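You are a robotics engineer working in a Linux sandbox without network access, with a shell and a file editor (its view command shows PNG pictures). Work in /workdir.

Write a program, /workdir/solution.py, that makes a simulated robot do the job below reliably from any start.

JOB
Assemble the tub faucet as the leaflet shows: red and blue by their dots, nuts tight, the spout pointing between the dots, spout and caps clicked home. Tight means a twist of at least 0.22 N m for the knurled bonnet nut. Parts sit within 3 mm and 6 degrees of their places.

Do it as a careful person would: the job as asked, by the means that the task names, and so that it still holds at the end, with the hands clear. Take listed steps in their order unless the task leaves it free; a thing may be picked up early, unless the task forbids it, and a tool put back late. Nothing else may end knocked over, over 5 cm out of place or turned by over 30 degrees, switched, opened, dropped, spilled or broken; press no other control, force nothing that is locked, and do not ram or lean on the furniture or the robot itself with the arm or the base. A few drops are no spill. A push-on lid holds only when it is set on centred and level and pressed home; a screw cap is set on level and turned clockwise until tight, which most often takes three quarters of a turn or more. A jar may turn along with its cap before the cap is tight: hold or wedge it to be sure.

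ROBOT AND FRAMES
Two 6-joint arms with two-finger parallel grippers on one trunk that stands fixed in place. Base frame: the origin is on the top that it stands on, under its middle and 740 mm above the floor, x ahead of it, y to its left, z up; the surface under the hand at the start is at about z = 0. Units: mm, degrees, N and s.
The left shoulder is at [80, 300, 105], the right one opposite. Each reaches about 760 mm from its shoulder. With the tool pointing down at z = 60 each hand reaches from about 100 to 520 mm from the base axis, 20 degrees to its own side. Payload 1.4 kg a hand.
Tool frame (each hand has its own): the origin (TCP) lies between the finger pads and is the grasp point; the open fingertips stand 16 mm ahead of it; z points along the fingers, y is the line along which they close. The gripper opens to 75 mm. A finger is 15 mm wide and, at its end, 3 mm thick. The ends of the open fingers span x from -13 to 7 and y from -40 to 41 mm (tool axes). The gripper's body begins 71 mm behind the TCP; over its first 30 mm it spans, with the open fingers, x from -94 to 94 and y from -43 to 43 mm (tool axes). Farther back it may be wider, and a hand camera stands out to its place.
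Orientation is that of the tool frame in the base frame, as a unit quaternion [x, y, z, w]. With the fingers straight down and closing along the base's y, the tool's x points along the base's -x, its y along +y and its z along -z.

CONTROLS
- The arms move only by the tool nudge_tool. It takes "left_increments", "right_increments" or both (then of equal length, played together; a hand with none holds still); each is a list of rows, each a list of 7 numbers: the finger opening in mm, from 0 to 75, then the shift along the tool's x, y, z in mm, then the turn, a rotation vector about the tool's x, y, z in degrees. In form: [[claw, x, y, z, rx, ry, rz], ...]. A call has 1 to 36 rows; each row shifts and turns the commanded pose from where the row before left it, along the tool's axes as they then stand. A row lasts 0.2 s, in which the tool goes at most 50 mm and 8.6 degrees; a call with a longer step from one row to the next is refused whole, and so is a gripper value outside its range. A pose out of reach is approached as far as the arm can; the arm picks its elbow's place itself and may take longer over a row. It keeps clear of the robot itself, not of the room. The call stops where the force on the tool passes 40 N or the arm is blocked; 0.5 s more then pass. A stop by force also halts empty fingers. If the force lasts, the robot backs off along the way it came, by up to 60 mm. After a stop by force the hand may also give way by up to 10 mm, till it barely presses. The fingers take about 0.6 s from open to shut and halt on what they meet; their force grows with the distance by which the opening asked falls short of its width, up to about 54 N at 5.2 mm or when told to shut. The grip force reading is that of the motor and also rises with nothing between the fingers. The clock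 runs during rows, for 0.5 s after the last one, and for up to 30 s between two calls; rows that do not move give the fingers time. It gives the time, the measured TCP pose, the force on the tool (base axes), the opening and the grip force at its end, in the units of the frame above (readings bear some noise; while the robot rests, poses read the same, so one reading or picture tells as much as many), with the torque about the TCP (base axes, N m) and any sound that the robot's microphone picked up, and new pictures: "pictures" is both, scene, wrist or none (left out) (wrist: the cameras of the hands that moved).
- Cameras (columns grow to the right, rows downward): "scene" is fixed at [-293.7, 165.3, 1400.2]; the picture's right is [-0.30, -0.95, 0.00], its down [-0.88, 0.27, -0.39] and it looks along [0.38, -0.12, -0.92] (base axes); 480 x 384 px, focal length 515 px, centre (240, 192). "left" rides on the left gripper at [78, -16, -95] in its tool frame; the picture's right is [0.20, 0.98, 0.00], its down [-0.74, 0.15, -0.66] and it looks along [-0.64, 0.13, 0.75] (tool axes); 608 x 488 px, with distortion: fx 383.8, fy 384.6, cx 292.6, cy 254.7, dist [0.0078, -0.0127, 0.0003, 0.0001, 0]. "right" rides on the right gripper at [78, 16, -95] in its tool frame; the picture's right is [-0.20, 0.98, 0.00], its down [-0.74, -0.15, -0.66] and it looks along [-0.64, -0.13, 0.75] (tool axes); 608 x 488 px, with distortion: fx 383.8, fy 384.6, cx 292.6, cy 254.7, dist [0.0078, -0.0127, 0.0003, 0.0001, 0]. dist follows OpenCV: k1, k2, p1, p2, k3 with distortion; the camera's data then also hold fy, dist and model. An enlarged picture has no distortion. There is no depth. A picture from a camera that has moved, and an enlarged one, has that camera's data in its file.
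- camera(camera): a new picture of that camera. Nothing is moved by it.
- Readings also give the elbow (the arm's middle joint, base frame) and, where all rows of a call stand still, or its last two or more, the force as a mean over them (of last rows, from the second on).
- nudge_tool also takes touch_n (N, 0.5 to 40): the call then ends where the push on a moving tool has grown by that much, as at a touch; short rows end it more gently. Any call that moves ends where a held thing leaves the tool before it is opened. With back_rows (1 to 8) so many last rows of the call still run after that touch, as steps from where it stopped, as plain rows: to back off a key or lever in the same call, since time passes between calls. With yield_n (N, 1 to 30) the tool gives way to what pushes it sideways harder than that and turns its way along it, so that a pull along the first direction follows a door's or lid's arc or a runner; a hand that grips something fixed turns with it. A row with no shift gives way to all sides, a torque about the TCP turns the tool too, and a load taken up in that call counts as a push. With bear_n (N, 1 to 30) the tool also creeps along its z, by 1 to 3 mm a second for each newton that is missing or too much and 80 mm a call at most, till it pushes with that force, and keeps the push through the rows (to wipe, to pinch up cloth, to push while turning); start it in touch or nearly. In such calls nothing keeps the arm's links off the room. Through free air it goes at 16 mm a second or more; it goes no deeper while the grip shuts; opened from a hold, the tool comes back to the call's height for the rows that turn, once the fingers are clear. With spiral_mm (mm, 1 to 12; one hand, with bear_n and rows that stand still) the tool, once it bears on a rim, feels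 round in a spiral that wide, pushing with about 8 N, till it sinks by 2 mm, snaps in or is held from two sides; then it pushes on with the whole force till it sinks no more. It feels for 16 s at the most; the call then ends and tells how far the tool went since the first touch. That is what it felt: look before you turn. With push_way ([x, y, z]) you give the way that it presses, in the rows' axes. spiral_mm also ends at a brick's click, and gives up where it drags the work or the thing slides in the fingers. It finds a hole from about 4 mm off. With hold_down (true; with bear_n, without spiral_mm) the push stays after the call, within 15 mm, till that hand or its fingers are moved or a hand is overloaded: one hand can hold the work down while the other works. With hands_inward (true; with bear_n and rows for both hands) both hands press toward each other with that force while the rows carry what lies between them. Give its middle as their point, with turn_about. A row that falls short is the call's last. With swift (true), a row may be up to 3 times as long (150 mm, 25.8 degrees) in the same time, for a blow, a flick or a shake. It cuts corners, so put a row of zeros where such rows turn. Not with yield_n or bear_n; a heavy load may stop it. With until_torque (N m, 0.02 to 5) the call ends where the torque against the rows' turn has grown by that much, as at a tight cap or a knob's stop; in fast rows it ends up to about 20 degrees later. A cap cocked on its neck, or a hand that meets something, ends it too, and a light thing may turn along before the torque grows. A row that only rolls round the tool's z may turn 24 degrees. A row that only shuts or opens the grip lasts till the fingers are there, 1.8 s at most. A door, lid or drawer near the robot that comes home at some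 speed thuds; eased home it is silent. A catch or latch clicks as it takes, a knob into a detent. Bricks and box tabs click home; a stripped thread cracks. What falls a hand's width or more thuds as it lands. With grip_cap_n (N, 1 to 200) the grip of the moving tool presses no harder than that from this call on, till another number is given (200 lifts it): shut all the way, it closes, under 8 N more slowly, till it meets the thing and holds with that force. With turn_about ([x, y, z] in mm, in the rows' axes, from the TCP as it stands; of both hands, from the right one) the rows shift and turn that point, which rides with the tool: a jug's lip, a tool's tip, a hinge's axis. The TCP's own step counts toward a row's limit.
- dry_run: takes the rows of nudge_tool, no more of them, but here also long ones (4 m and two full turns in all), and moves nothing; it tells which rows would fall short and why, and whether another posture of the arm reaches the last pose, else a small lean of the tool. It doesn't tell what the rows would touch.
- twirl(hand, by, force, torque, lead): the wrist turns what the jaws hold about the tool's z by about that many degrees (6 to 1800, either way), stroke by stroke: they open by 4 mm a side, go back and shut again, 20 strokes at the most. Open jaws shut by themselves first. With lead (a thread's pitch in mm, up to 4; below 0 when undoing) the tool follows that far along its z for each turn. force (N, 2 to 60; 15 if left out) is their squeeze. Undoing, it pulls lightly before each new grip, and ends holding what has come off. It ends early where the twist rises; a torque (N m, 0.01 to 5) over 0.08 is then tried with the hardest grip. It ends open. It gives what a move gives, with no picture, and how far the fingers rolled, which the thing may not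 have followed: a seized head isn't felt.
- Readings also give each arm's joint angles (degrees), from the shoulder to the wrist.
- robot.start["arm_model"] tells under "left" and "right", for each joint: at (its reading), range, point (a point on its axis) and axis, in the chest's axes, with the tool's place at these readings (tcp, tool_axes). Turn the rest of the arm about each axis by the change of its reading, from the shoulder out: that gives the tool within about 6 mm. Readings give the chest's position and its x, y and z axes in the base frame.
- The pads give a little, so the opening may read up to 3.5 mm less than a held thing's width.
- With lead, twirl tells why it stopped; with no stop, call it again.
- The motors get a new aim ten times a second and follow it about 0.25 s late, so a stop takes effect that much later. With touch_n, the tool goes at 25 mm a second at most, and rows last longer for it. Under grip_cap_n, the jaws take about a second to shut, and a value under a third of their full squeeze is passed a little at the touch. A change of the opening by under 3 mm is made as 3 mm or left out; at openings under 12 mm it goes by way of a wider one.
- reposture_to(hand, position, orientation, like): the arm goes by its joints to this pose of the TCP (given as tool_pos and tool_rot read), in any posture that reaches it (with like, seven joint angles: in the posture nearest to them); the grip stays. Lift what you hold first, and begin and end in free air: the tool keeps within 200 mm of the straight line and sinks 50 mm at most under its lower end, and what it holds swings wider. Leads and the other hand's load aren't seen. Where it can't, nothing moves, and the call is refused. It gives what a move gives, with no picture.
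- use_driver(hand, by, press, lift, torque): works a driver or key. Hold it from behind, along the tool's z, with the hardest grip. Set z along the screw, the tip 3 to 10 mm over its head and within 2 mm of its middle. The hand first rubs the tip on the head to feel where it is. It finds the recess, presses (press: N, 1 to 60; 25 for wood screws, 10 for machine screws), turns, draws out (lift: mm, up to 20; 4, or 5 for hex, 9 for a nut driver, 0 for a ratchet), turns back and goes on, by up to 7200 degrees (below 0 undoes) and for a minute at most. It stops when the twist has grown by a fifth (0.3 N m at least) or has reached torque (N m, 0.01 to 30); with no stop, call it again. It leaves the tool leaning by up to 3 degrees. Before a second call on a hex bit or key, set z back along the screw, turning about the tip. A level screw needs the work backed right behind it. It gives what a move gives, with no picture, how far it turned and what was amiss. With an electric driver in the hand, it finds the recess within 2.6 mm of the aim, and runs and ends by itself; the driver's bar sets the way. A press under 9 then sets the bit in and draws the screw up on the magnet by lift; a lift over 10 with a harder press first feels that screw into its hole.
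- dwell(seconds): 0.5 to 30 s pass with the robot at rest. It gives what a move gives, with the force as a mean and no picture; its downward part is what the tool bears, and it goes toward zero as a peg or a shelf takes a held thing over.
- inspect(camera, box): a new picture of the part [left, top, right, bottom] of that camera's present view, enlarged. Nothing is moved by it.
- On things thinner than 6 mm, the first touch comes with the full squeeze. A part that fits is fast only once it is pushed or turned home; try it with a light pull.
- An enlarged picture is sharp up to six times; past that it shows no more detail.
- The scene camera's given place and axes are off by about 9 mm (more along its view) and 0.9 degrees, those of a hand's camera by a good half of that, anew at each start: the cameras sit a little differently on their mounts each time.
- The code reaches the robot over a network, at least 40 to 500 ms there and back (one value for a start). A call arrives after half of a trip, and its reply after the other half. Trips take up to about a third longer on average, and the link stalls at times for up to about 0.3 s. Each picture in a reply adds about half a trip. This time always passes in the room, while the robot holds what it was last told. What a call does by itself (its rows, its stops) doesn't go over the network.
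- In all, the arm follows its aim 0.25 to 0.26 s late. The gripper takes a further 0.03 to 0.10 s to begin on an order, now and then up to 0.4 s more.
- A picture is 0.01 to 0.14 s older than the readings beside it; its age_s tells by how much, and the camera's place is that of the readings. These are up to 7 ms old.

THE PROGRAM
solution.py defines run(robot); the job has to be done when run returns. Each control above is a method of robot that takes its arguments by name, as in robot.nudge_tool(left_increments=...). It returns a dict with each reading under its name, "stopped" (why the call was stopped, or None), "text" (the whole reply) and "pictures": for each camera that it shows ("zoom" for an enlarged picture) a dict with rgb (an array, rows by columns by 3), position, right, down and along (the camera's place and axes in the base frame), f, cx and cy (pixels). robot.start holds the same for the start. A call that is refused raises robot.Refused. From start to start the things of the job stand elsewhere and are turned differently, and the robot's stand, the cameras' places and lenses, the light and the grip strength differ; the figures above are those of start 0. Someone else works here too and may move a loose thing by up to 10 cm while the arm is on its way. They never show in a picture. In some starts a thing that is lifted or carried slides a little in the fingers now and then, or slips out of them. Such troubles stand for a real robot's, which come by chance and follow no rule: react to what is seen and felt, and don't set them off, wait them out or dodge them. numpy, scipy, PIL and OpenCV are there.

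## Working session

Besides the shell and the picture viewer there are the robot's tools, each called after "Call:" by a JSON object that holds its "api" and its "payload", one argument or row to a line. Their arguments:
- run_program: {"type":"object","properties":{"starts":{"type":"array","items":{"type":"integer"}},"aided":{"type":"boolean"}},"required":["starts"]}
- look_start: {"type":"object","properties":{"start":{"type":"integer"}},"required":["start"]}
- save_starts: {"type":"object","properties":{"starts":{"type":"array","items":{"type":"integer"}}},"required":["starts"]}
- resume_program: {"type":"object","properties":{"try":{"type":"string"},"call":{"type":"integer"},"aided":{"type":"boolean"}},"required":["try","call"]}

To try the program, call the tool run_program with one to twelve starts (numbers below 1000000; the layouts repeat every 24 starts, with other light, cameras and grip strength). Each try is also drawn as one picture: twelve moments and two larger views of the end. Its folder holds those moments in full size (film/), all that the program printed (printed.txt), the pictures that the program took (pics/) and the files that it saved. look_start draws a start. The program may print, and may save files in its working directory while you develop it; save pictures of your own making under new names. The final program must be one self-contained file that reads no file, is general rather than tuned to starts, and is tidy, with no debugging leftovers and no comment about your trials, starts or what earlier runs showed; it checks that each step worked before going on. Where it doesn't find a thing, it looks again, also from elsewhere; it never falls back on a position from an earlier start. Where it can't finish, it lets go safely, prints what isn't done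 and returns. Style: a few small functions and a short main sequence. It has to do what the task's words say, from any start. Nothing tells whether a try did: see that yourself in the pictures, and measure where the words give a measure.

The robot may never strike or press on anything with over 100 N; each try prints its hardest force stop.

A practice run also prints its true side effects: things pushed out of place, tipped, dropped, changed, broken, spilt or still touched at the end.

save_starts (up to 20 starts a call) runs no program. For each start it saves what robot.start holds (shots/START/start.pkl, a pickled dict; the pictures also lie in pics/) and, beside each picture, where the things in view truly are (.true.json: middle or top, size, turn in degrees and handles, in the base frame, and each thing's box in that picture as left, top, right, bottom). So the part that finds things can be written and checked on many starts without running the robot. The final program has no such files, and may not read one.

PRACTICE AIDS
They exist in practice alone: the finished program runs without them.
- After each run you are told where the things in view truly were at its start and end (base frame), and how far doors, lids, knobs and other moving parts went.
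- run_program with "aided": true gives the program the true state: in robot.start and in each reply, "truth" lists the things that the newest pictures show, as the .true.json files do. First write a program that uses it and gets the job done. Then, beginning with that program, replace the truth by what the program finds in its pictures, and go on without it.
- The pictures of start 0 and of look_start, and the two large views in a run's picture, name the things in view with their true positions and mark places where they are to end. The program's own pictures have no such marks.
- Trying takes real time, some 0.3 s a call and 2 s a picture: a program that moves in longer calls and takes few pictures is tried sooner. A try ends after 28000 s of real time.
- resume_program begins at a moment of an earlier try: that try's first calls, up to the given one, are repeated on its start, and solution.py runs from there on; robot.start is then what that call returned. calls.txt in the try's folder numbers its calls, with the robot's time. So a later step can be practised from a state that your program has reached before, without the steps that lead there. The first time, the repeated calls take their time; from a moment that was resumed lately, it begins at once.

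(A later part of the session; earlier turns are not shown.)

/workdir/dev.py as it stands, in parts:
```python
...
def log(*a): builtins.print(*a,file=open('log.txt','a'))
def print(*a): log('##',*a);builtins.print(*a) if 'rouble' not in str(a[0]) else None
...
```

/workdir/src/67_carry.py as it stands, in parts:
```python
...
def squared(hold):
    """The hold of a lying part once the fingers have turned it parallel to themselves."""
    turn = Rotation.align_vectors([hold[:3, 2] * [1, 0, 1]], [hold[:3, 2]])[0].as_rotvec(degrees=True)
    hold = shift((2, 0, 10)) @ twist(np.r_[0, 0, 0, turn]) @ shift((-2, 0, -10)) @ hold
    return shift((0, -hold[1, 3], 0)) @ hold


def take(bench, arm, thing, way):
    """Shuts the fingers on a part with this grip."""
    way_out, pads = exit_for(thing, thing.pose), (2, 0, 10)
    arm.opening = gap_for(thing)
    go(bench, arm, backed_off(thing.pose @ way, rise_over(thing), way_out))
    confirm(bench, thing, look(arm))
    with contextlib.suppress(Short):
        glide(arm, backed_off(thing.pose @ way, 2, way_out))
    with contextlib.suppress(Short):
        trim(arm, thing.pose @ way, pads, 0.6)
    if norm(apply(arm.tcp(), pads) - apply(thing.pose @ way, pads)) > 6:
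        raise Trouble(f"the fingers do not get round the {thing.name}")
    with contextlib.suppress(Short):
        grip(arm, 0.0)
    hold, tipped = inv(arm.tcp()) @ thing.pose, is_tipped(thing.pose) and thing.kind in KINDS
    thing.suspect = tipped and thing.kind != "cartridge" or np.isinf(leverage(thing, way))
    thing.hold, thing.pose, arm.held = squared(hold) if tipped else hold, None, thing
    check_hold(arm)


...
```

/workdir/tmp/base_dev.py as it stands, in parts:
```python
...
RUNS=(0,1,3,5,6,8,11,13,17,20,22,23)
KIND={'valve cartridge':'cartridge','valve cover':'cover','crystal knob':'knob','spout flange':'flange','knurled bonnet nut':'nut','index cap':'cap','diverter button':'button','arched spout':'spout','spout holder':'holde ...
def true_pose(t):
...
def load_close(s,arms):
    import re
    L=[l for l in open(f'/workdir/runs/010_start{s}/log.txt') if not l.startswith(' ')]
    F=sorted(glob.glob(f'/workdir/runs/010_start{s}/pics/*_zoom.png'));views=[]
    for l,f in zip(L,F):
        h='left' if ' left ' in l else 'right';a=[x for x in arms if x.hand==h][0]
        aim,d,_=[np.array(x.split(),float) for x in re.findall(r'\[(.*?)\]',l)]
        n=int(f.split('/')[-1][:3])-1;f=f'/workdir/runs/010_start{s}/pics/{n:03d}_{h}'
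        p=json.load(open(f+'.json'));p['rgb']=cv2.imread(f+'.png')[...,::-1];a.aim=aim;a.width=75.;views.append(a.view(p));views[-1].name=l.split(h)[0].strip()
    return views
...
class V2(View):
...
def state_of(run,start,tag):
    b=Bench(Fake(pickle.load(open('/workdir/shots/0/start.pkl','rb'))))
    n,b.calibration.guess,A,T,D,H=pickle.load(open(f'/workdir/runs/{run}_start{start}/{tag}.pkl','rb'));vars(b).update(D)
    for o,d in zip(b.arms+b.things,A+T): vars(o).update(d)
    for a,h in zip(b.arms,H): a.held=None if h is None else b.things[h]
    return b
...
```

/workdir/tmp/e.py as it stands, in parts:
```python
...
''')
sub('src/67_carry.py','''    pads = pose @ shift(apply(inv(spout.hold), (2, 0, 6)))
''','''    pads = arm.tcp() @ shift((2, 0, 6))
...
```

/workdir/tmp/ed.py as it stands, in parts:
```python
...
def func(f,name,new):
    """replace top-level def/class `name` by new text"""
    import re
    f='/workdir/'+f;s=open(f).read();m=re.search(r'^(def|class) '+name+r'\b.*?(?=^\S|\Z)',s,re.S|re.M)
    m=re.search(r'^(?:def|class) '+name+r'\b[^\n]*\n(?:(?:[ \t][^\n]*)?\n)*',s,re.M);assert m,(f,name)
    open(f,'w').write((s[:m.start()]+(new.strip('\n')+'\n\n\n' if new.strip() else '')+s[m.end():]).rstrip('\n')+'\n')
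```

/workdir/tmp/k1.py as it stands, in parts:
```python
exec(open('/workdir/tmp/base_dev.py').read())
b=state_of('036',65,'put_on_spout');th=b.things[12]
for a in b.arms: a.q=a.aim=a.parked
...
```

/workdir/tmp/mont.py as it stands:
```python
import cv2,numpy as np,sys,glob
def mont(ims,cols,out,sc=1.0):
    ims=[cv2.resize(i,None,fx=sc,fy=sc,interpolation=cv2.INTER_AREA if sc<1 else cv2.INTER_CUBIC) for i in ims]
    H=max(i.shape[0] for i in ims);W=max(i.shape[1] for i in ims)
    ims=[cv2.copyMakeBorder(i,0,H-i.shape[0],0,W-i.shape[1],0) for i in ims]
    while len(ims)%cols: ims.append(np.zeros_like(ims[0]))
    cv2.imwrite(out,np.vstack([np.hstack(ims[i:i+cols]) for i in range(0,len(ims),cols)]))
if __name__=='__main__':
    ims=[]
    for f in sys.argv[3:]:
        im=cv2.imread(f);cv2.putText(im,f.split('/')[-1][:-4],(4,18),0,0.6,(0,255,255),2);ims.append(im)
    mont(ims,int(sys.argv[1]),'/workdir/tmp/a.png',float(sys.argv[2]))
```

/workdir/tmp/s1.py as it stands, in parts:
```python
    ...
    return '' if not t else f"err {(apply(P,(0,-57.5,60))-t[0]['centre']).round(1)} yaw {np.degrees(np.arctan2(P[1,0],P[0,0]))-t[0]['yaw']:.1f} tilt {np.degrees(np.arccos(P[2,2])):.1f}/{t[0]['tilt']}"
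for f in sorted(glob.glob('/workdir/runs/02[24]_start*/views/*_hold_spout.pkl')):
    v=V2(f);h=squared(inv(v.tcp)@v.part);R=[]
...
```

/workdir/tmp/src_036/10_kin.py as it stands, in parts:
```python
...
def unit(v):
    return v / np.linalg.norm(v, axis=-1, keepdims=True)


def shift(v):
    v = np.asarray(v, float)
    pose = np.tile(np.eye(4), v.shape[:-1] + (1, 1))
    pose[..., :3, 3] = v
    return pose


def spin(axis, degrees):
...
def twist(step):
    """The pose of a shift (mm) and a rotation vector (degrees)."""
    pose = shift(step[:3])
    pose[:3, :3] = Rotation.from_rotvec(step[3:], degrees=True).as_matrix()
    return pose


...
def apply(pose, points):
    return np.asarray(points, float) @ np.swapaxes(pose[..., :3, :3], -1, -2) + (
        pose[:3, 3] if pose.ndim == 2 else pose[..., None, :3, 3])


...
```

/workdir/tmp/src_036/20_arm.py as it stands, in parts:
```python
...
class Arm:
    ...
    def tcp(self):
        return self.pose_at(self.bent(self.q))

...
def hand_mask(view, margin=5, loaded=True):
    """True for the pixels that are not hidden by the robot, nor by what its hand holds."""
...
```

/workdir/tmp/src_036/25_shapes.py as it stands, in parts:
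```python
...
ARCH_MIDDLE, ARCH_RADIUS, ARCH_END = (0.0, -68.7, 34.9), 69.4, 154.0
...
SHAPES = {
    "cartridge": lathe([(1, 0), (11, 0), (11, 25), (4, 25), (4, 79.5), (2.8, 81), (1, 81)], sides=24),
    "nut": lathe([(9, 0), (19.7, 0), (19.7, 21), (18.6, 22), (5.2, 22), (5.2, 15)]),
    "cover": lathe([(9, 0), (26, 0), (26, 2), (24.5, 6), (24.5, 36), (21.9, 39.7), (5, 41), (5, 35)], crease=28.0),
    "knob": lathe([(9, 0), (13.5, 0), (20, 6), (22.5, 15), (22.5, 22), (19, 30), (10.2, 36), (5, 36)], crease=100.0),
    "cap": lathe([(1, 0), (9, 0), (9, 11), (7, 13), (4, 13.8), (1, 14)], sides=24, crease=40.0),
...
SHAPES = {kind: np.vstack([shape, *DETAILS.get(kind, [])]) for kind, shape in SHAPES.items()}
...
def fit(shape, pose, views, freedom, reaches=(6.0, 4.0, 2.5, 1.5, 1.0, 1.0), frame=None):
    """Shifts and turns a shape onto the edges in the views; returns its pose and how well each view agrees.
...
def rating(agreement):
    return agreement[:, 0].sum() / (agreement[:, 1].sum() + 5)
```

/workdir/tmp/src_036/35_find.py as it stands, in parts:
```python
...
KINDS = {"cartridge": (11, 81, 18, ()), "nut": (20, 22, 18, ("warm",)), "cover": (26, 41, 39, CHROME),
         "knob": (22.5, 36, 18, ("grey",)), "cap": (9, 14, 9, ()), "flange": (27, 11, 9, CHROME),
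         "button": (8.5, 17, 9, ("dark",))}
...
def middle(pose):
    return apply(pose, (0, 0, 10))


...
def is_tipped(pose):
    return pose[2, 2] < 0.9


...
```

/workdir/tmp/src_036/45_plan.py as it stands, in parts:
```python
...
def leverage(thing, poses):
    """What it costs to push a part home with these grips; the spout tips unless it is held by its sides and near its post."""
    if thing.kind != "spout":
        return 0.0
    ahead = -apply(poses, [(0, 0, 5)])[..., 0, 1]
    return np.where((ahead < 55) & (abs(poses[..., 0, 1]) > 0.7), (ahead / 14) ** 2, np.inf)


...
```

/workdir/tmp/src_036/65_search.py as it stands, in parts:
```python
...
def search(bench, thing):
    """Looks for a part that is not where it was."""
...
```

View /workdir/tmp/a.png

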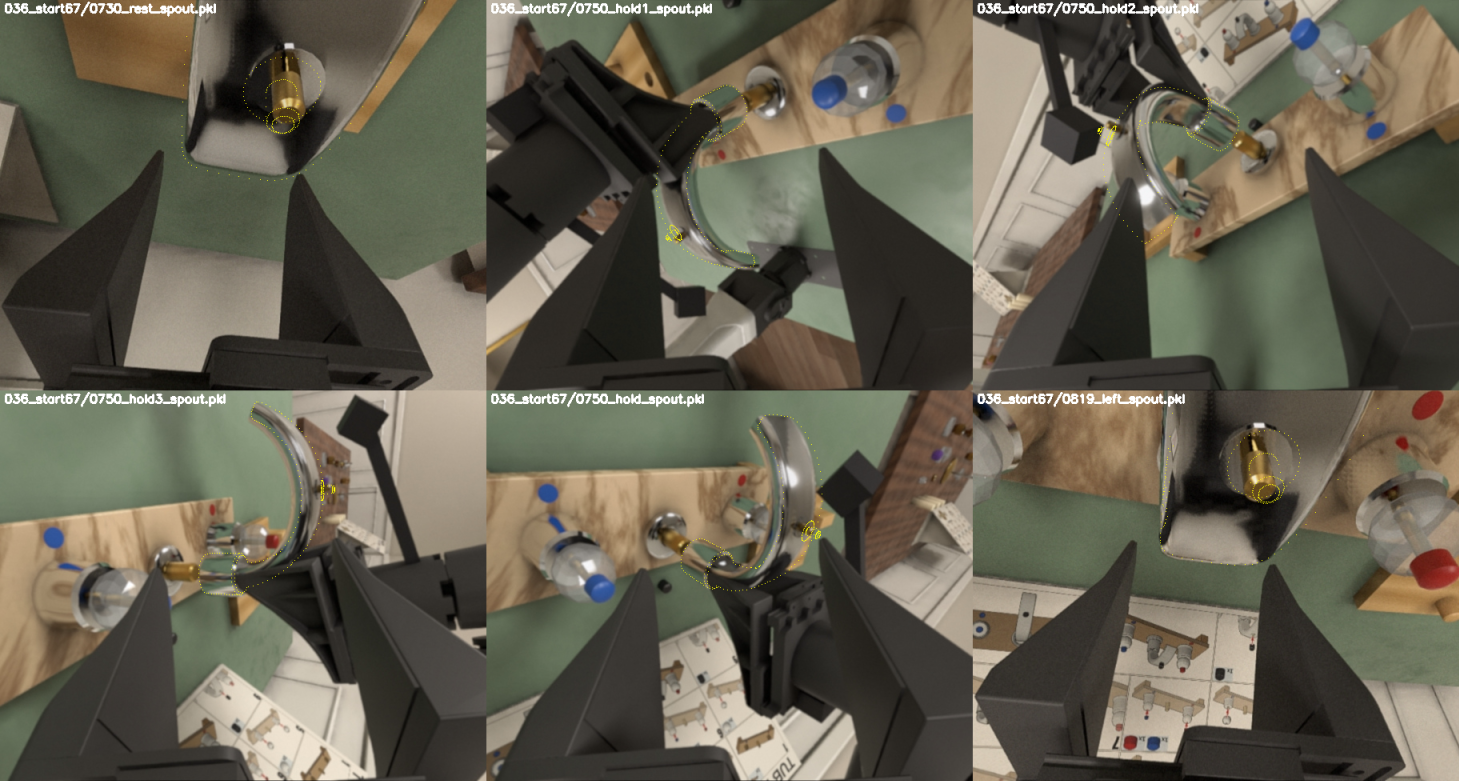

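```bash
cd /workdir && cat > tmp/k2.py <<'E'
exec(open('/workdir/tmp/base_dev.py').read())
E=[]
for d in sorted(glob.glob('/workdir/runs/03[036]_start*')):
    F=sorted(glob.glob(d+'/views/*_hold_spout.pkl'))
    for f in F[-2:]:
        V=[V2(g) for g in sorted(glob.glob(f.replace('hold_','hold*_')))]
        for v in V: v.room=hand_mask(v)
        t=[t for t in V[0].truth if t['name']=='arched spout']
        if not t: continue
        t=t[0];P=V[0].part;yaw=lambda P:round((np.degrees(np.arctan2(P[1,0],P[0,0]))-t['yaw']+180)%360-180,1)
        side=[round(abs(unit(v.eye-apply(P,(0,-90,70)))@P[:3,0]),2) for v in V]
        R=[fit(SHAPES['spout'],P@spin(2,k),V,(4,4,4,3,3,6),(4,3,2,1.5,1,1),shift(middle(P))) for k in (-6,-3,0,3,6)]
        B=max(R,key=lambda r:rating(r[1]))
        E.append((yaw(P),yaw(B[0]),yaw(R[2][0]),min(side)))
        print(d[-11:],f[-19:-15],E[-1][:2],side,[(yaw(r[0]),round(rating(r[1]),2)) for r in R[::2]])
E=np.array(E);print(np.sqrt((E**2).mean(0)));print(np.sqrt((E[E[:,3]<.4]**2).mean(0)),(E[:,3]<.4).sum())
E
python3 tmp/k2.py | sed 's/np.float64//g; s/[()]//g'
```

```text
030_start39 0740 -0.8, -0.7 [0.55, 0.52, 0.29, 0.69] [-6.7, 0.35, -0.7, 0.37, 5.4, 0.33]
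030_start39 0756 -0.8, -1.0 [0.54, 0.53, 0.75, 0.68] [-6.0, 0.32, -1.0, 0.34, 4.0, 0.31]
030_start40 0732 0.3, 0.3 [0.82, 0.71, 0.96, 0.8] [-6.9, 0.27, 0.3, 0.3, 5.6, 0.26]
030_start40 0748 0.8, 4.0 [0.8, 0.35, 0.94, 0.78] [-3.9, 0.26, 0.9, 0.29, 7.5, 0.25]
030_start41 0748 -0.6, -0.4 [0.57, 0.69, 0.89] [-4.4, 0.23, -0.4, 0.24, 6.3, 0.2]
030_start41 0765 -1.1, -1.4 [0.56, 0.7, 0.7, 0.7] [-6.9, 0.26, -1.4, 0.28, 6.3, 0.25]
030_start43 0729 -0.3, -0.5 [0.72, 0.94, 0.83, 0.79] [-5.9, 0.25, -0.5, 0.3, 5.7, 0.23]
030_start43 0747 -2.0, 1.4 [0.79, 0.94, 0.38, 0.79] [-7.4, 0.26, -2.4, 0.28, 4.4, 0.27]
030_start44 0706 0.1, 3.1 [0.82, 0.95, 0.65, 0.78] [-5.0, 0.29, -0.2, 0.33, 5.7, 0.32]
030_start44 0722 -0.9, 4.6 [0.83, 0.94, 0.62, 0.76] [-6.2, 0.31, -1.0, 0.31, 4.6, 0.34]
030_start45 0829 1.5, 3.7 [0.64, 0.86, 0.77, 0.94] [-4.3, 0.28, 1.8, 0.28, 6.7, 0.3]
030_start45 0846 1.4, -5.2 [0.62, 0.76, 0.75, 0.93] [-5.2, 0.31, 1.1, 0.31, 6.0, 0.3]
030_start46 1067 2.1, 3.3 [0.73, 0.63, 0.74, 0.66] [-4.5, 0.28, 2.5, 0.31, 6.6, 0.29]
030_start46 1088 1.3, 1.2 [0.92, 0.61, 0.61, 0.73] [-4.4, 0.27, 1.2, 0.31, 5.5, 0.3]
030_start80 0834 -0.4, -0.2 [0.85, 0.96, 0.18, 0.72] [-5.2, 0.25, -0.2, 0.28, 5.9, 0.27]
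030_start80 0853 -0.2, -0.3 [0.86, 0.97, 0.25, 0.76] [-6.5, 0.27, -0.3, 0.32, 4.9, 0.28]
033_start48 0828 1.9, 0.8 [0.62, 0.81, 0.56, 0.74] [-1.5, 0.38, 1.9, 0.38, 7.6, 0.36]
033_start48 0848 2.5, 1.0 [0.62, 0.81, 0.57, 0.74] [-1.5, 0.36, 2.9, 0.36, 7.8, 0.37]
033_start49 0796 1.1, 0.4 [0.63, 0.68, 0.47, 0.92] [-5.6, 0.29, 0.4, 0.34, 5.8, 0.3]
033_start49 0813 0.7, 0.9 [0.65, 0.43, 0.75, 0.59] [-6.2, 0.27, 0.9, 0.32, 7.4, 0.3]
033_start50 0955 -0.4, -0.3 [0.8, 0.95, 0.43, 0.82] [-5.8, 0.27, -0.3, 0.33, 5.7, 0.27]
033_start50 0975 0.2, 4.1 [0.78, 0.95, 0.44, 0.82] [-5.0, 0.27, 0.2, 0.27, 6.4, 0.28]
033_start51 0737 0.9, -4.3 [0.82, 0.9, 0.84, 0.64] [-4.3, 0.28, 1.3, 0.26, 7.4, 0.25]
033_start51 0758 1.2, 0.7 [0.85, 0.9, 0.81, 0.65] [-5.4, 0.32, 0.7, 0.34, 6.6, 0.34]
033_start52 0819 1.4, -0.9 [0.83, 0.57, 0.68, 0.76] [-4.4, 0.36, 1.8, 0.36, 6.9, 0.33]
033_start52 0835 -0.1, -0.7 [0.94, 0.67, 0.54, 0.74] [-6.1, 0.36, -0.7, 0.39, 5.8, 0.35]
033_start53 0739 0.0, -2.6 [0.77, 0.77, 0.94, 0.82] [-5.2, 0.28, 0.1, 0.28, 6.2, 0.25]
033_start53 0756 0.9, 1.0 [0.78, 0.08, 0.94, 0.82] [-5.2, 0.31, 1.0, 0.37, 6.0, 0.29]
033_start55 0793 0.2, -5.4 [0.81, 0.95, 0.7, 0.8] [-5.4, 0.26, 0.1, 0.25, 6.5, 0.23]
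033_start55 0814 0.5, 0.6 [0.8, 0.95, 0.39, 0.79] [-4.4, 0.24, 0.6, 0.25, 5.8, 0.22]
033_start57 0708 -0.7, -0.8 [0.93, 0.63, 0.62, 0.74] [-5.5, 0.3, -0.8, 0.32, 4.7, 0.31]
033_start57 0727 -0.8, 4.3 [0.92, 0.6, 0.59, 0.73] [-6.2, 0.26, -0.4, 0.27, 4.3, 0.29]
033_start58 0741 -0.8, -0.9 [0.66, 0.7, 0.49, 0.58] [-5.1, 0.3, -0.9, 0.32, 3.9, 0.27]
033_start58 0759 -0.7, -0.6 [0.65, 0.7, 0.5, 0.57] [-5.8, 0.29, -0.6, 0.31, 4.3, 0.28]
036_start59 0778 -0.2, 2.1 [0.33, 0.23, 0.58, 0.49] [-6.5, 0.24, 0.1, 0.24, 5.5, 0.23]
036_start59 0798 0.8, 0.8 [0.71, 0.35, 0.21, 0.48] [-4.5, 0.32, 0.8, 0.36, 5.5, 0.3]
036_start60 0750 0.6, 0.9 [0.75, 0.83, 0.81, 0.95] [-4.6, 0.27, 0.9, 0.28, 7.1, 0.24]
036_start60 0768 0.1, 0.2 [0.75, 0.81, 0.78, 0.94] [-5.0, 0.21, 0.2, 0.22, 6.0, 0.2]
036_start61 0709 -0.4, -0.2 [0.57, 0.69, 0.86, 0.89] [-5.2, 0.28, -0.2, 0.34, 5.7, 0.27]
036_start61 0726 -2.3, -2.4 [0.55, 0.66, 0.49, 0.86] [-7.1, 0.23, -2.4, 0.32, 4.1, 0.24]
036_start62 0693 -0.3, -0.3 [0.25, 0.82, 0.13, 0.45] [-5.9, 0.26, -0.3, 0.31, 4.9, 0.26]
036_start62 0717 -0.6, -0.3 [0.26, 0.83, 0.12, 0.45] [-6.3, 0.28, -0.3, 0.31, 5.0, 0.25]
036_start63 0769 -1.3, -1.6 [0.56, 0.51, 0.31, 0.69] [-6.9, 0.28, -1.6, 0.34, 2.5, 0.31]
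036_start63 0784 -0.8, -0.7 [0.58, 0.79, 0.49, 0.72] [-6.6, 0.28, -0.7, 0.33, 5.7, 0.28]
036_start64 0726 -0.7, -0.6 [0.81, 0.72, 0.95, 0.81] [-6.3, 0.31, -0.6, 0.32, 4.5, 0.28]
036_start64 0747 -1.2, 1.4 [0.72, 0.9, 0.77, 0.84] [-6.6, 0.3, -1.4, 0.32, 4.9, 0.28]
036_start65 0855 -1.4, -1.3 [0.56, 0.68, 0.69, 0.69] [-7.3, 0.28, -1.3, 0.3, 4.9, 0.27]
036_start65 0875 -2.3, -8.7 [0.55, 0.68, 0.68, 0.68] [-8.7, 0.33, -2.5, 0.32, 2.7, 0.32]
036_start66 0697 1.6, 2.1 [0.67, 0.95, 0.8, 0.89] [-4.6, 0.38, 2.1, 0.4, 8.0, 0.37]
036_start66 0714 1.7, -2.0 [0.88, 0.65, 0.8] [-4.7, 0.26, 1.3, 0.28, 6.9, 0.28]
036_start67 0786 -2.0, -1.9 [0.81, 0.95, 0.69, 0.79] [-7.2, 0.18, -1.9, 0.23, 5.4, 0.2]
036_start67 0802 -2.3, -2.5 [0.66, 0.77, 0.8, 0.94] [-8.7, 0.2, -2.5, 0.24, 3.0, 0.21]
036_start68 0715 2.9, 3.0 [0.66, 0.87, 0.78, 0.85] [-2.2, 0.36, 3.0, 0.38, 8.9, 0.35]
036_start68 0731 2.9, -0.1 [0.66, 0.87, 0.78, 0.85] [-2.4, 0.37, 3.0, 0.35, 9.2, 0.32]
[1.28 2.45 1.37 0.55]
[0.88 1.52 1.   0.26] 12
```

```bash
cd /workdir && cat > tmp/k3.py <<'E'
exec(open('/workdir/tmp/base_dev.py').read())
import re
for d in sorted(glob.glob('/workdir/runs/03[036]_start*')):
    if not os.path.exists(d+'/put_on_spout.pkl'): continue
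    b=state_of(d[14:17],d.split('start')[1],'put_on_spout');H=b.spout.hold
    L=open(d+'/log.txt').read();L=L[L.index('STEP put_on_spout'):];L=L[L.rindex('plan spout'):]
    m=re.search(r'left spout \[.*\] (\S+) truth.*, (\S+)\)',L)
    if not m: continue
    s=re.search(r'settle.*yaw (\S+) (\S+)',L);l=re.search(r'lifted \[.*?\] (\S+) .*?\), *|lifted \[.*?\] (\S+) \S+ w \S+ \(.*?, (-?[0-9.]+)\) ',L);h=re.findall(r'inhand.*yaw (\S+) (\S+)',L)
    G=inv(H);y=G[:3,1]*np.sign(G[0,1])
    print(d[-11:],L.split()[2],'misalign yaw',round(np.degrees(np.arctan2(y[1],y[0])),1),'roll',round(np.degrees(np.arcsin(y[2])),1),'| true-est: rest',s and round(float(s[2])-float(s[1]),1),'lift',l and l[3] and round(float(l[3])-float(l[2]),1),'hand',[round(float(b_)-float(a),1) for a,b_ in h],'end',round(float(m[2])-float(m[1]),1))
E
python3 tmp/k3.py
```

```text
030_start39 left misalign yaw -1.2 roll -0.2 | true-est: rest 0.2 lift 1.0 hand [1.3, 1.2, 0.8, 0.8] end 0.2
030_start40 left misalign yaw -0.8 roll -0.4 | true-est: rest -0.3 lift -0.5 hand [-0.3, -0.8] end -0.2
030_start41 left misalign yaw 0.9 roll -1.0 | true-est: rest 0.7 lift 0.6 hand [0.6, 1.1] end 1.9
030_start43 left misalign yaw 0.2 roll 0.6 | true-est: rest -0.5 lift -0.5 hand [0.3, 2.0] end 1.8
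030_start44 right misalign yaw 1.0 roll 1.3 | true-est: rest 0.1 lift 0.0 hand [-0.1, 0.9] end 1.4
030_start45 left misalign yaw -3.2 roll -1.1 | true-est: rest 0.1 lift 0.2 hand [-1.5, -1.4] end -1.5
030_start46 left misalign yaw -3.3 roll -4.2 | true-est: rest 0.8 lift 0.8 hand [-0.4, -0.1, 0.2, -0.4, -0.7, -2.1, -1.3] end -0.8
030_start80 left misalign yaw -2.2 roll 1.0 | true-est: rest 0.1 lift -0.1 hand [0.4, 0.2] end 1.0
033_start48 right misalign yaw -2.3 roll 1.9 | true-est: rest -0.4 lift -0.2 hand [-1.6, -1.5, -1.9, -2.5] end -2.6
033_start49 left misalign yaw -0.9 roll -0.2 | true-est: rest 0.1 lift -0.7 hand [-1.1, -0.7] end -0.8
033_start50 left misalign yaw -2.1 roll -1.8 | true-est: rest 0.1 lift 0.1 hand [0.4, -0.2] end -0.7
033_start51 left misalign yaw -1.6 roll -3.4 | true-est: rest -0.4 lift -0.3 hand [-0.9, -1.2] end 0.0
033_start52 right misalign yaw 1.4 roll -0.4 | true-est: rest -0.5 lift 0.1 hand [-1.4, 0.1] end -0.3
033_start53 left misalign yaw 0.8 roll 0.1 | true-est: rest 0.6 lift -0.4 hand [0.0, -0.9] end -1.0
033_start55 left misalign yaw -1.4 roll -1.6 | true-est: rest -0.6 lift -0.5 hand [-0.2, -0.5] end -0.1
033_start57 left misalign yaw -0.3 roll -1.7 | true-est: rest -0.7 lift 0.4 hand [0.7, 0.8] end 0.8
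033_start58 left misalign yaw -0.6 roll 0.3 | true-est: rest -0.1 lift -0.2 hand [0.8, 0.7] end 0.8
036_start59 left misalign yaw 0.7 roll -1.3 | true-est: rest 0.5 lift 0.3 hand [0.2, -0.8] end -0.1
036_start60 left misalign yaw -2.3 roll -2.6 | true-est: rest -0.4 lift 0.5 hand [-0.6, -0.1] end -0.9
036_start61 left misalign yaw -0.1 roll -2.4 | true-est: rest 0.2 lift 0.1 hand [0.4, 2.3] end 2.3
036_start62 left misalign yaw 1.1 roll 0.5 | true-est: rest 0.1 lift 0.4 hand [0.3, 0.6] end 0.7
036_start63 left misalign yaw -0.1 roll 0.8 | true-est: rest 0.0 lift 0.0 hand [1.3, 0.8] end 1.1
036_start64 left misalign yaw 1.5 roll -0.4 | true-est: rest -0.5 lift -0.6 hand [0.7, 1.2] end 1.7
036_start65 left misalign yaw 2.7 roll 0.7 | true-est: rest 1.2 lift 0.2 hand [1.4, 2.3] end 2.9
036_start66 left misalign yaw -0.7 roll -1.6 | true-est: rest 0.2 lift 0.1 hand [-1.6, -1.7] end -0.4
036_start67 left misalign yaw 0.8 roll -3.7 | true-est: rest 0.1 lift 0.0 hand [3.2, 2.8, 2.0, 2.3] end 2.9
036_start68 right misalign yaw -3.5 roll 1.7 | true-est: rest -0.1 lift -0.1 hand [-0.7, -2.9, -2.9] end -3.7
```

```bash
cd /workdir && python3 tmp/k3.py | sed 's/.*misalign yaw \(\S*\) roll \(\S*\) .*rest \(\S*\) .*end \(\S*\)/\1 \2 \3 \4/' > tmp/o1; python3 - <<'E'
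import numpy as np
D=np.loadtxt('/workdir/tmp/o1');A=np.c_[D[:,:2]];x=np.linalg.lstsq(A,D[:,3],rcond=None)[0];r=D[:,3]-A@x;print(x,D[:,3].std(),r.std(),abs(r).max(),r.round(1))
E
cat > tmp/k4.py <<'E'
exec(open('/workdir/tmp/base_dev.py').read())
import re
for d in sorted(glob.glob('/workdir/runs/03[036]_start*')):
    if not os.path.exists(d+'/put_on_spout.pkl'): continue
    b=state_of(d[14:17],d.split('start')[1],'put_on_spout');H=b.spout.hold
    if not b.spout.clicked: continue
    G=inv(H);p=apply(G,(0,0,5))-ARCH_MIDDLE
    print(d[-11:],'bend',round(np.degrees(np.arctan2(p[2],p[1]))),'r',round(np.hypot(p[1],p[2])),'x',p[0].round(1),'lean',round(np.degrees(np.arctan2(G[1,2],-G[2,2]))),end=' ; ')
E
python3 tmp/k4.py
```

```text
[ 0.65997404 -0.35563009] 1.5263483773367823 1.0027415650067257 2.8075729880401363 [ 0.9  0.2  1.   1.9  1.2  0.2 -0.1  2.8 -0.4 -0.3  0.  -0.2 -1.4 -1.5
  0.3  0.4  1.3 -1.  -0.3  1.5  0.2  1.5  0.6  1.4 -0.5  1.1 -0.8]
030_start39 bend 13 r 71 x -0.4 lean 16 ; 030_start40 bend 14 r 70 x 2.8 lean 16 ; 030_start41 bend 13 r 70 x 1.3 lean 16 ; 030_start43 bend 14 r 68 x 1.8 lean 16 ; 030_start44 bend 55 r 69 x -1.5 lean 52 ; 030_start45 bend 12 r 69 x 0.8 lean -8 ; 030_start46 bend 13 r 65 x 2.3 lean 3 ; 030_start80 bend 13 r 68 x -3.7 lean 1 ; 033_start48 bend 12 r 70 x -0.5 lean 16 ; 033_start49 bend 12 r 67 x 0.2 lean -13 ; 033_start50 bend 12 r 68 x 0.3 lean 16 ; 033_start51 bend 13 r 70 x 4.7 lean 15 ; 033_start52 bend 11 r 67 x -1.3 lean -23 ; 033_start53 bend 12 r 69 x 2.4 lean 8 ; 033_start55 bend 12 r 68 x 0.6 lean 15 ; 033_start57 bend 12 r 70 x 1.4 lean 7 ; 033_start58 bend 12 r 69 x -0.3 lean 8 ; 036_start59 bend 14 r 68 x 0.9 lean 17 ; 036_start60 bend 14 r 68 x 2.7 lean 16 ; 036_start61 bend 41 r 67 x 0.2 lean 33 ; 036_start62 bend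 14 r 67 x -0.9 lean -20 ; 036_start63 bend 13 r 70 x -0.8 lean 16 ; 036_start64 bend 12 r 69 x 1.3 lean 16 ; 036_start65 bend 13 r 68 x 0.4 lean 16 ; 036_start66 bend 39 r 69 x 2.3 lean 41 ; 036_start67 bend 12 r 66 x 1.5 lean 12 ; 036_start68 bend 58 r 65 x -3.1 lean 48 ; 
```

```bash
cd /workdir && python3 - <<'E'
import sys;sys.path.insert(0,'/workdir/tmp');from ed import *
func('src/67_carry.py','squared','''def squared(thing, hold):
    """The hold of a part once the fingers have turned it: a lying one parallel to themselves, the spout most of that way."""
    if thing.kind == "spout":
        return spin(2, 0.7 * ((np.degrees(np.arctan2(hold[0, 0], hold[1, 0])) + 45) % 90 - 45)) @ hold
    if not is_tipped(thing.pose):
        return hold
    turn = Rotation.align_vectors([hold[:3, 2] * [1, 0, 1]], [hold[:3, 2]])[0].as_rotvec(degrees=True)
    hold = shift((2, 0, 10)) @ twist(np.r_[0, 0, 0, turn]) @ shift((-2, 0, -10)) @ hold
    return shift((0, -hold[1, 3], 0)) @ hold
''')
sub('src/67_carry.py','''    hold, tipped = inv(arm.tcp()) @ thing.pose, is_tipped(thing.pose) and thing.kind in KINDS
    thing.suspect = tipped and thing.kind != "cartridge" or np.isinf(leverage(thing, way))
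    thing.hold, thing.pose, arm.held = squared(hold) if tipped else hold, None, thing
''','''    thing.suspect = is_tipped(thing.pose) and thing.kind not in ("cartridge", "spout") or np.isinf(leverage(thing, way))
    thing.hold, thing.pose, arm.held = squared(thing, inv(arm.tcp()) @ thing.pose), None, thing
''')
E
cat > tmp/k5.py <<'E'
exec(open('/workdir/tmp/base_dev.py').read())
for s in (65,68,64):
    b=state_of('036',s,'put_on_spout')
    for H in (b.spout.hold,squared(b.spout,b.spout.hold)):
        G=inv(H);y=G[:3,1]*np.sign(G[0,1]);print(s,round(np.degrees(np.arctan2(y[1],y[0])),1),round(np.degrees(np.arcsin(y[2])),1))
E
python3 tmp/k5.py; rm -rf runs/036_start*/pics; python3 build.py dev.py
```

```text
65 2.7 0.7
65 0.8 0.2
68 -3.5 1.7
68 -3.1 2.3
64 1.5 -0.4
64 0.6 -0.7
2309 lines
```

```bash
cd /workdir && python3 - <<'E'
import sys;sys.path.insert(0,'/workdir/tmp');from ed import *
sub('src/67_carry.py','return spin(2, 0.7 * ((np.degrees(np.arctan2(hold[0, 0], hold[1, 0])) + 45) % 90 - 45)) @ hold','return hold @ spin(2, 0.7 * ((np.degrees(np.arctan2(hold[1, 1], hold[1, 0])) + 45) % 90 - 45))')
E
python3 tmp/k5.py; python3 build.py dev.py
```

```text
65 2.7 0.7
65 0.8 0.7
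68 -3.5 1.7
68 -1.1 1.7
64 1.5 -0.4
64 0.4 -0.4
2309 lines
```

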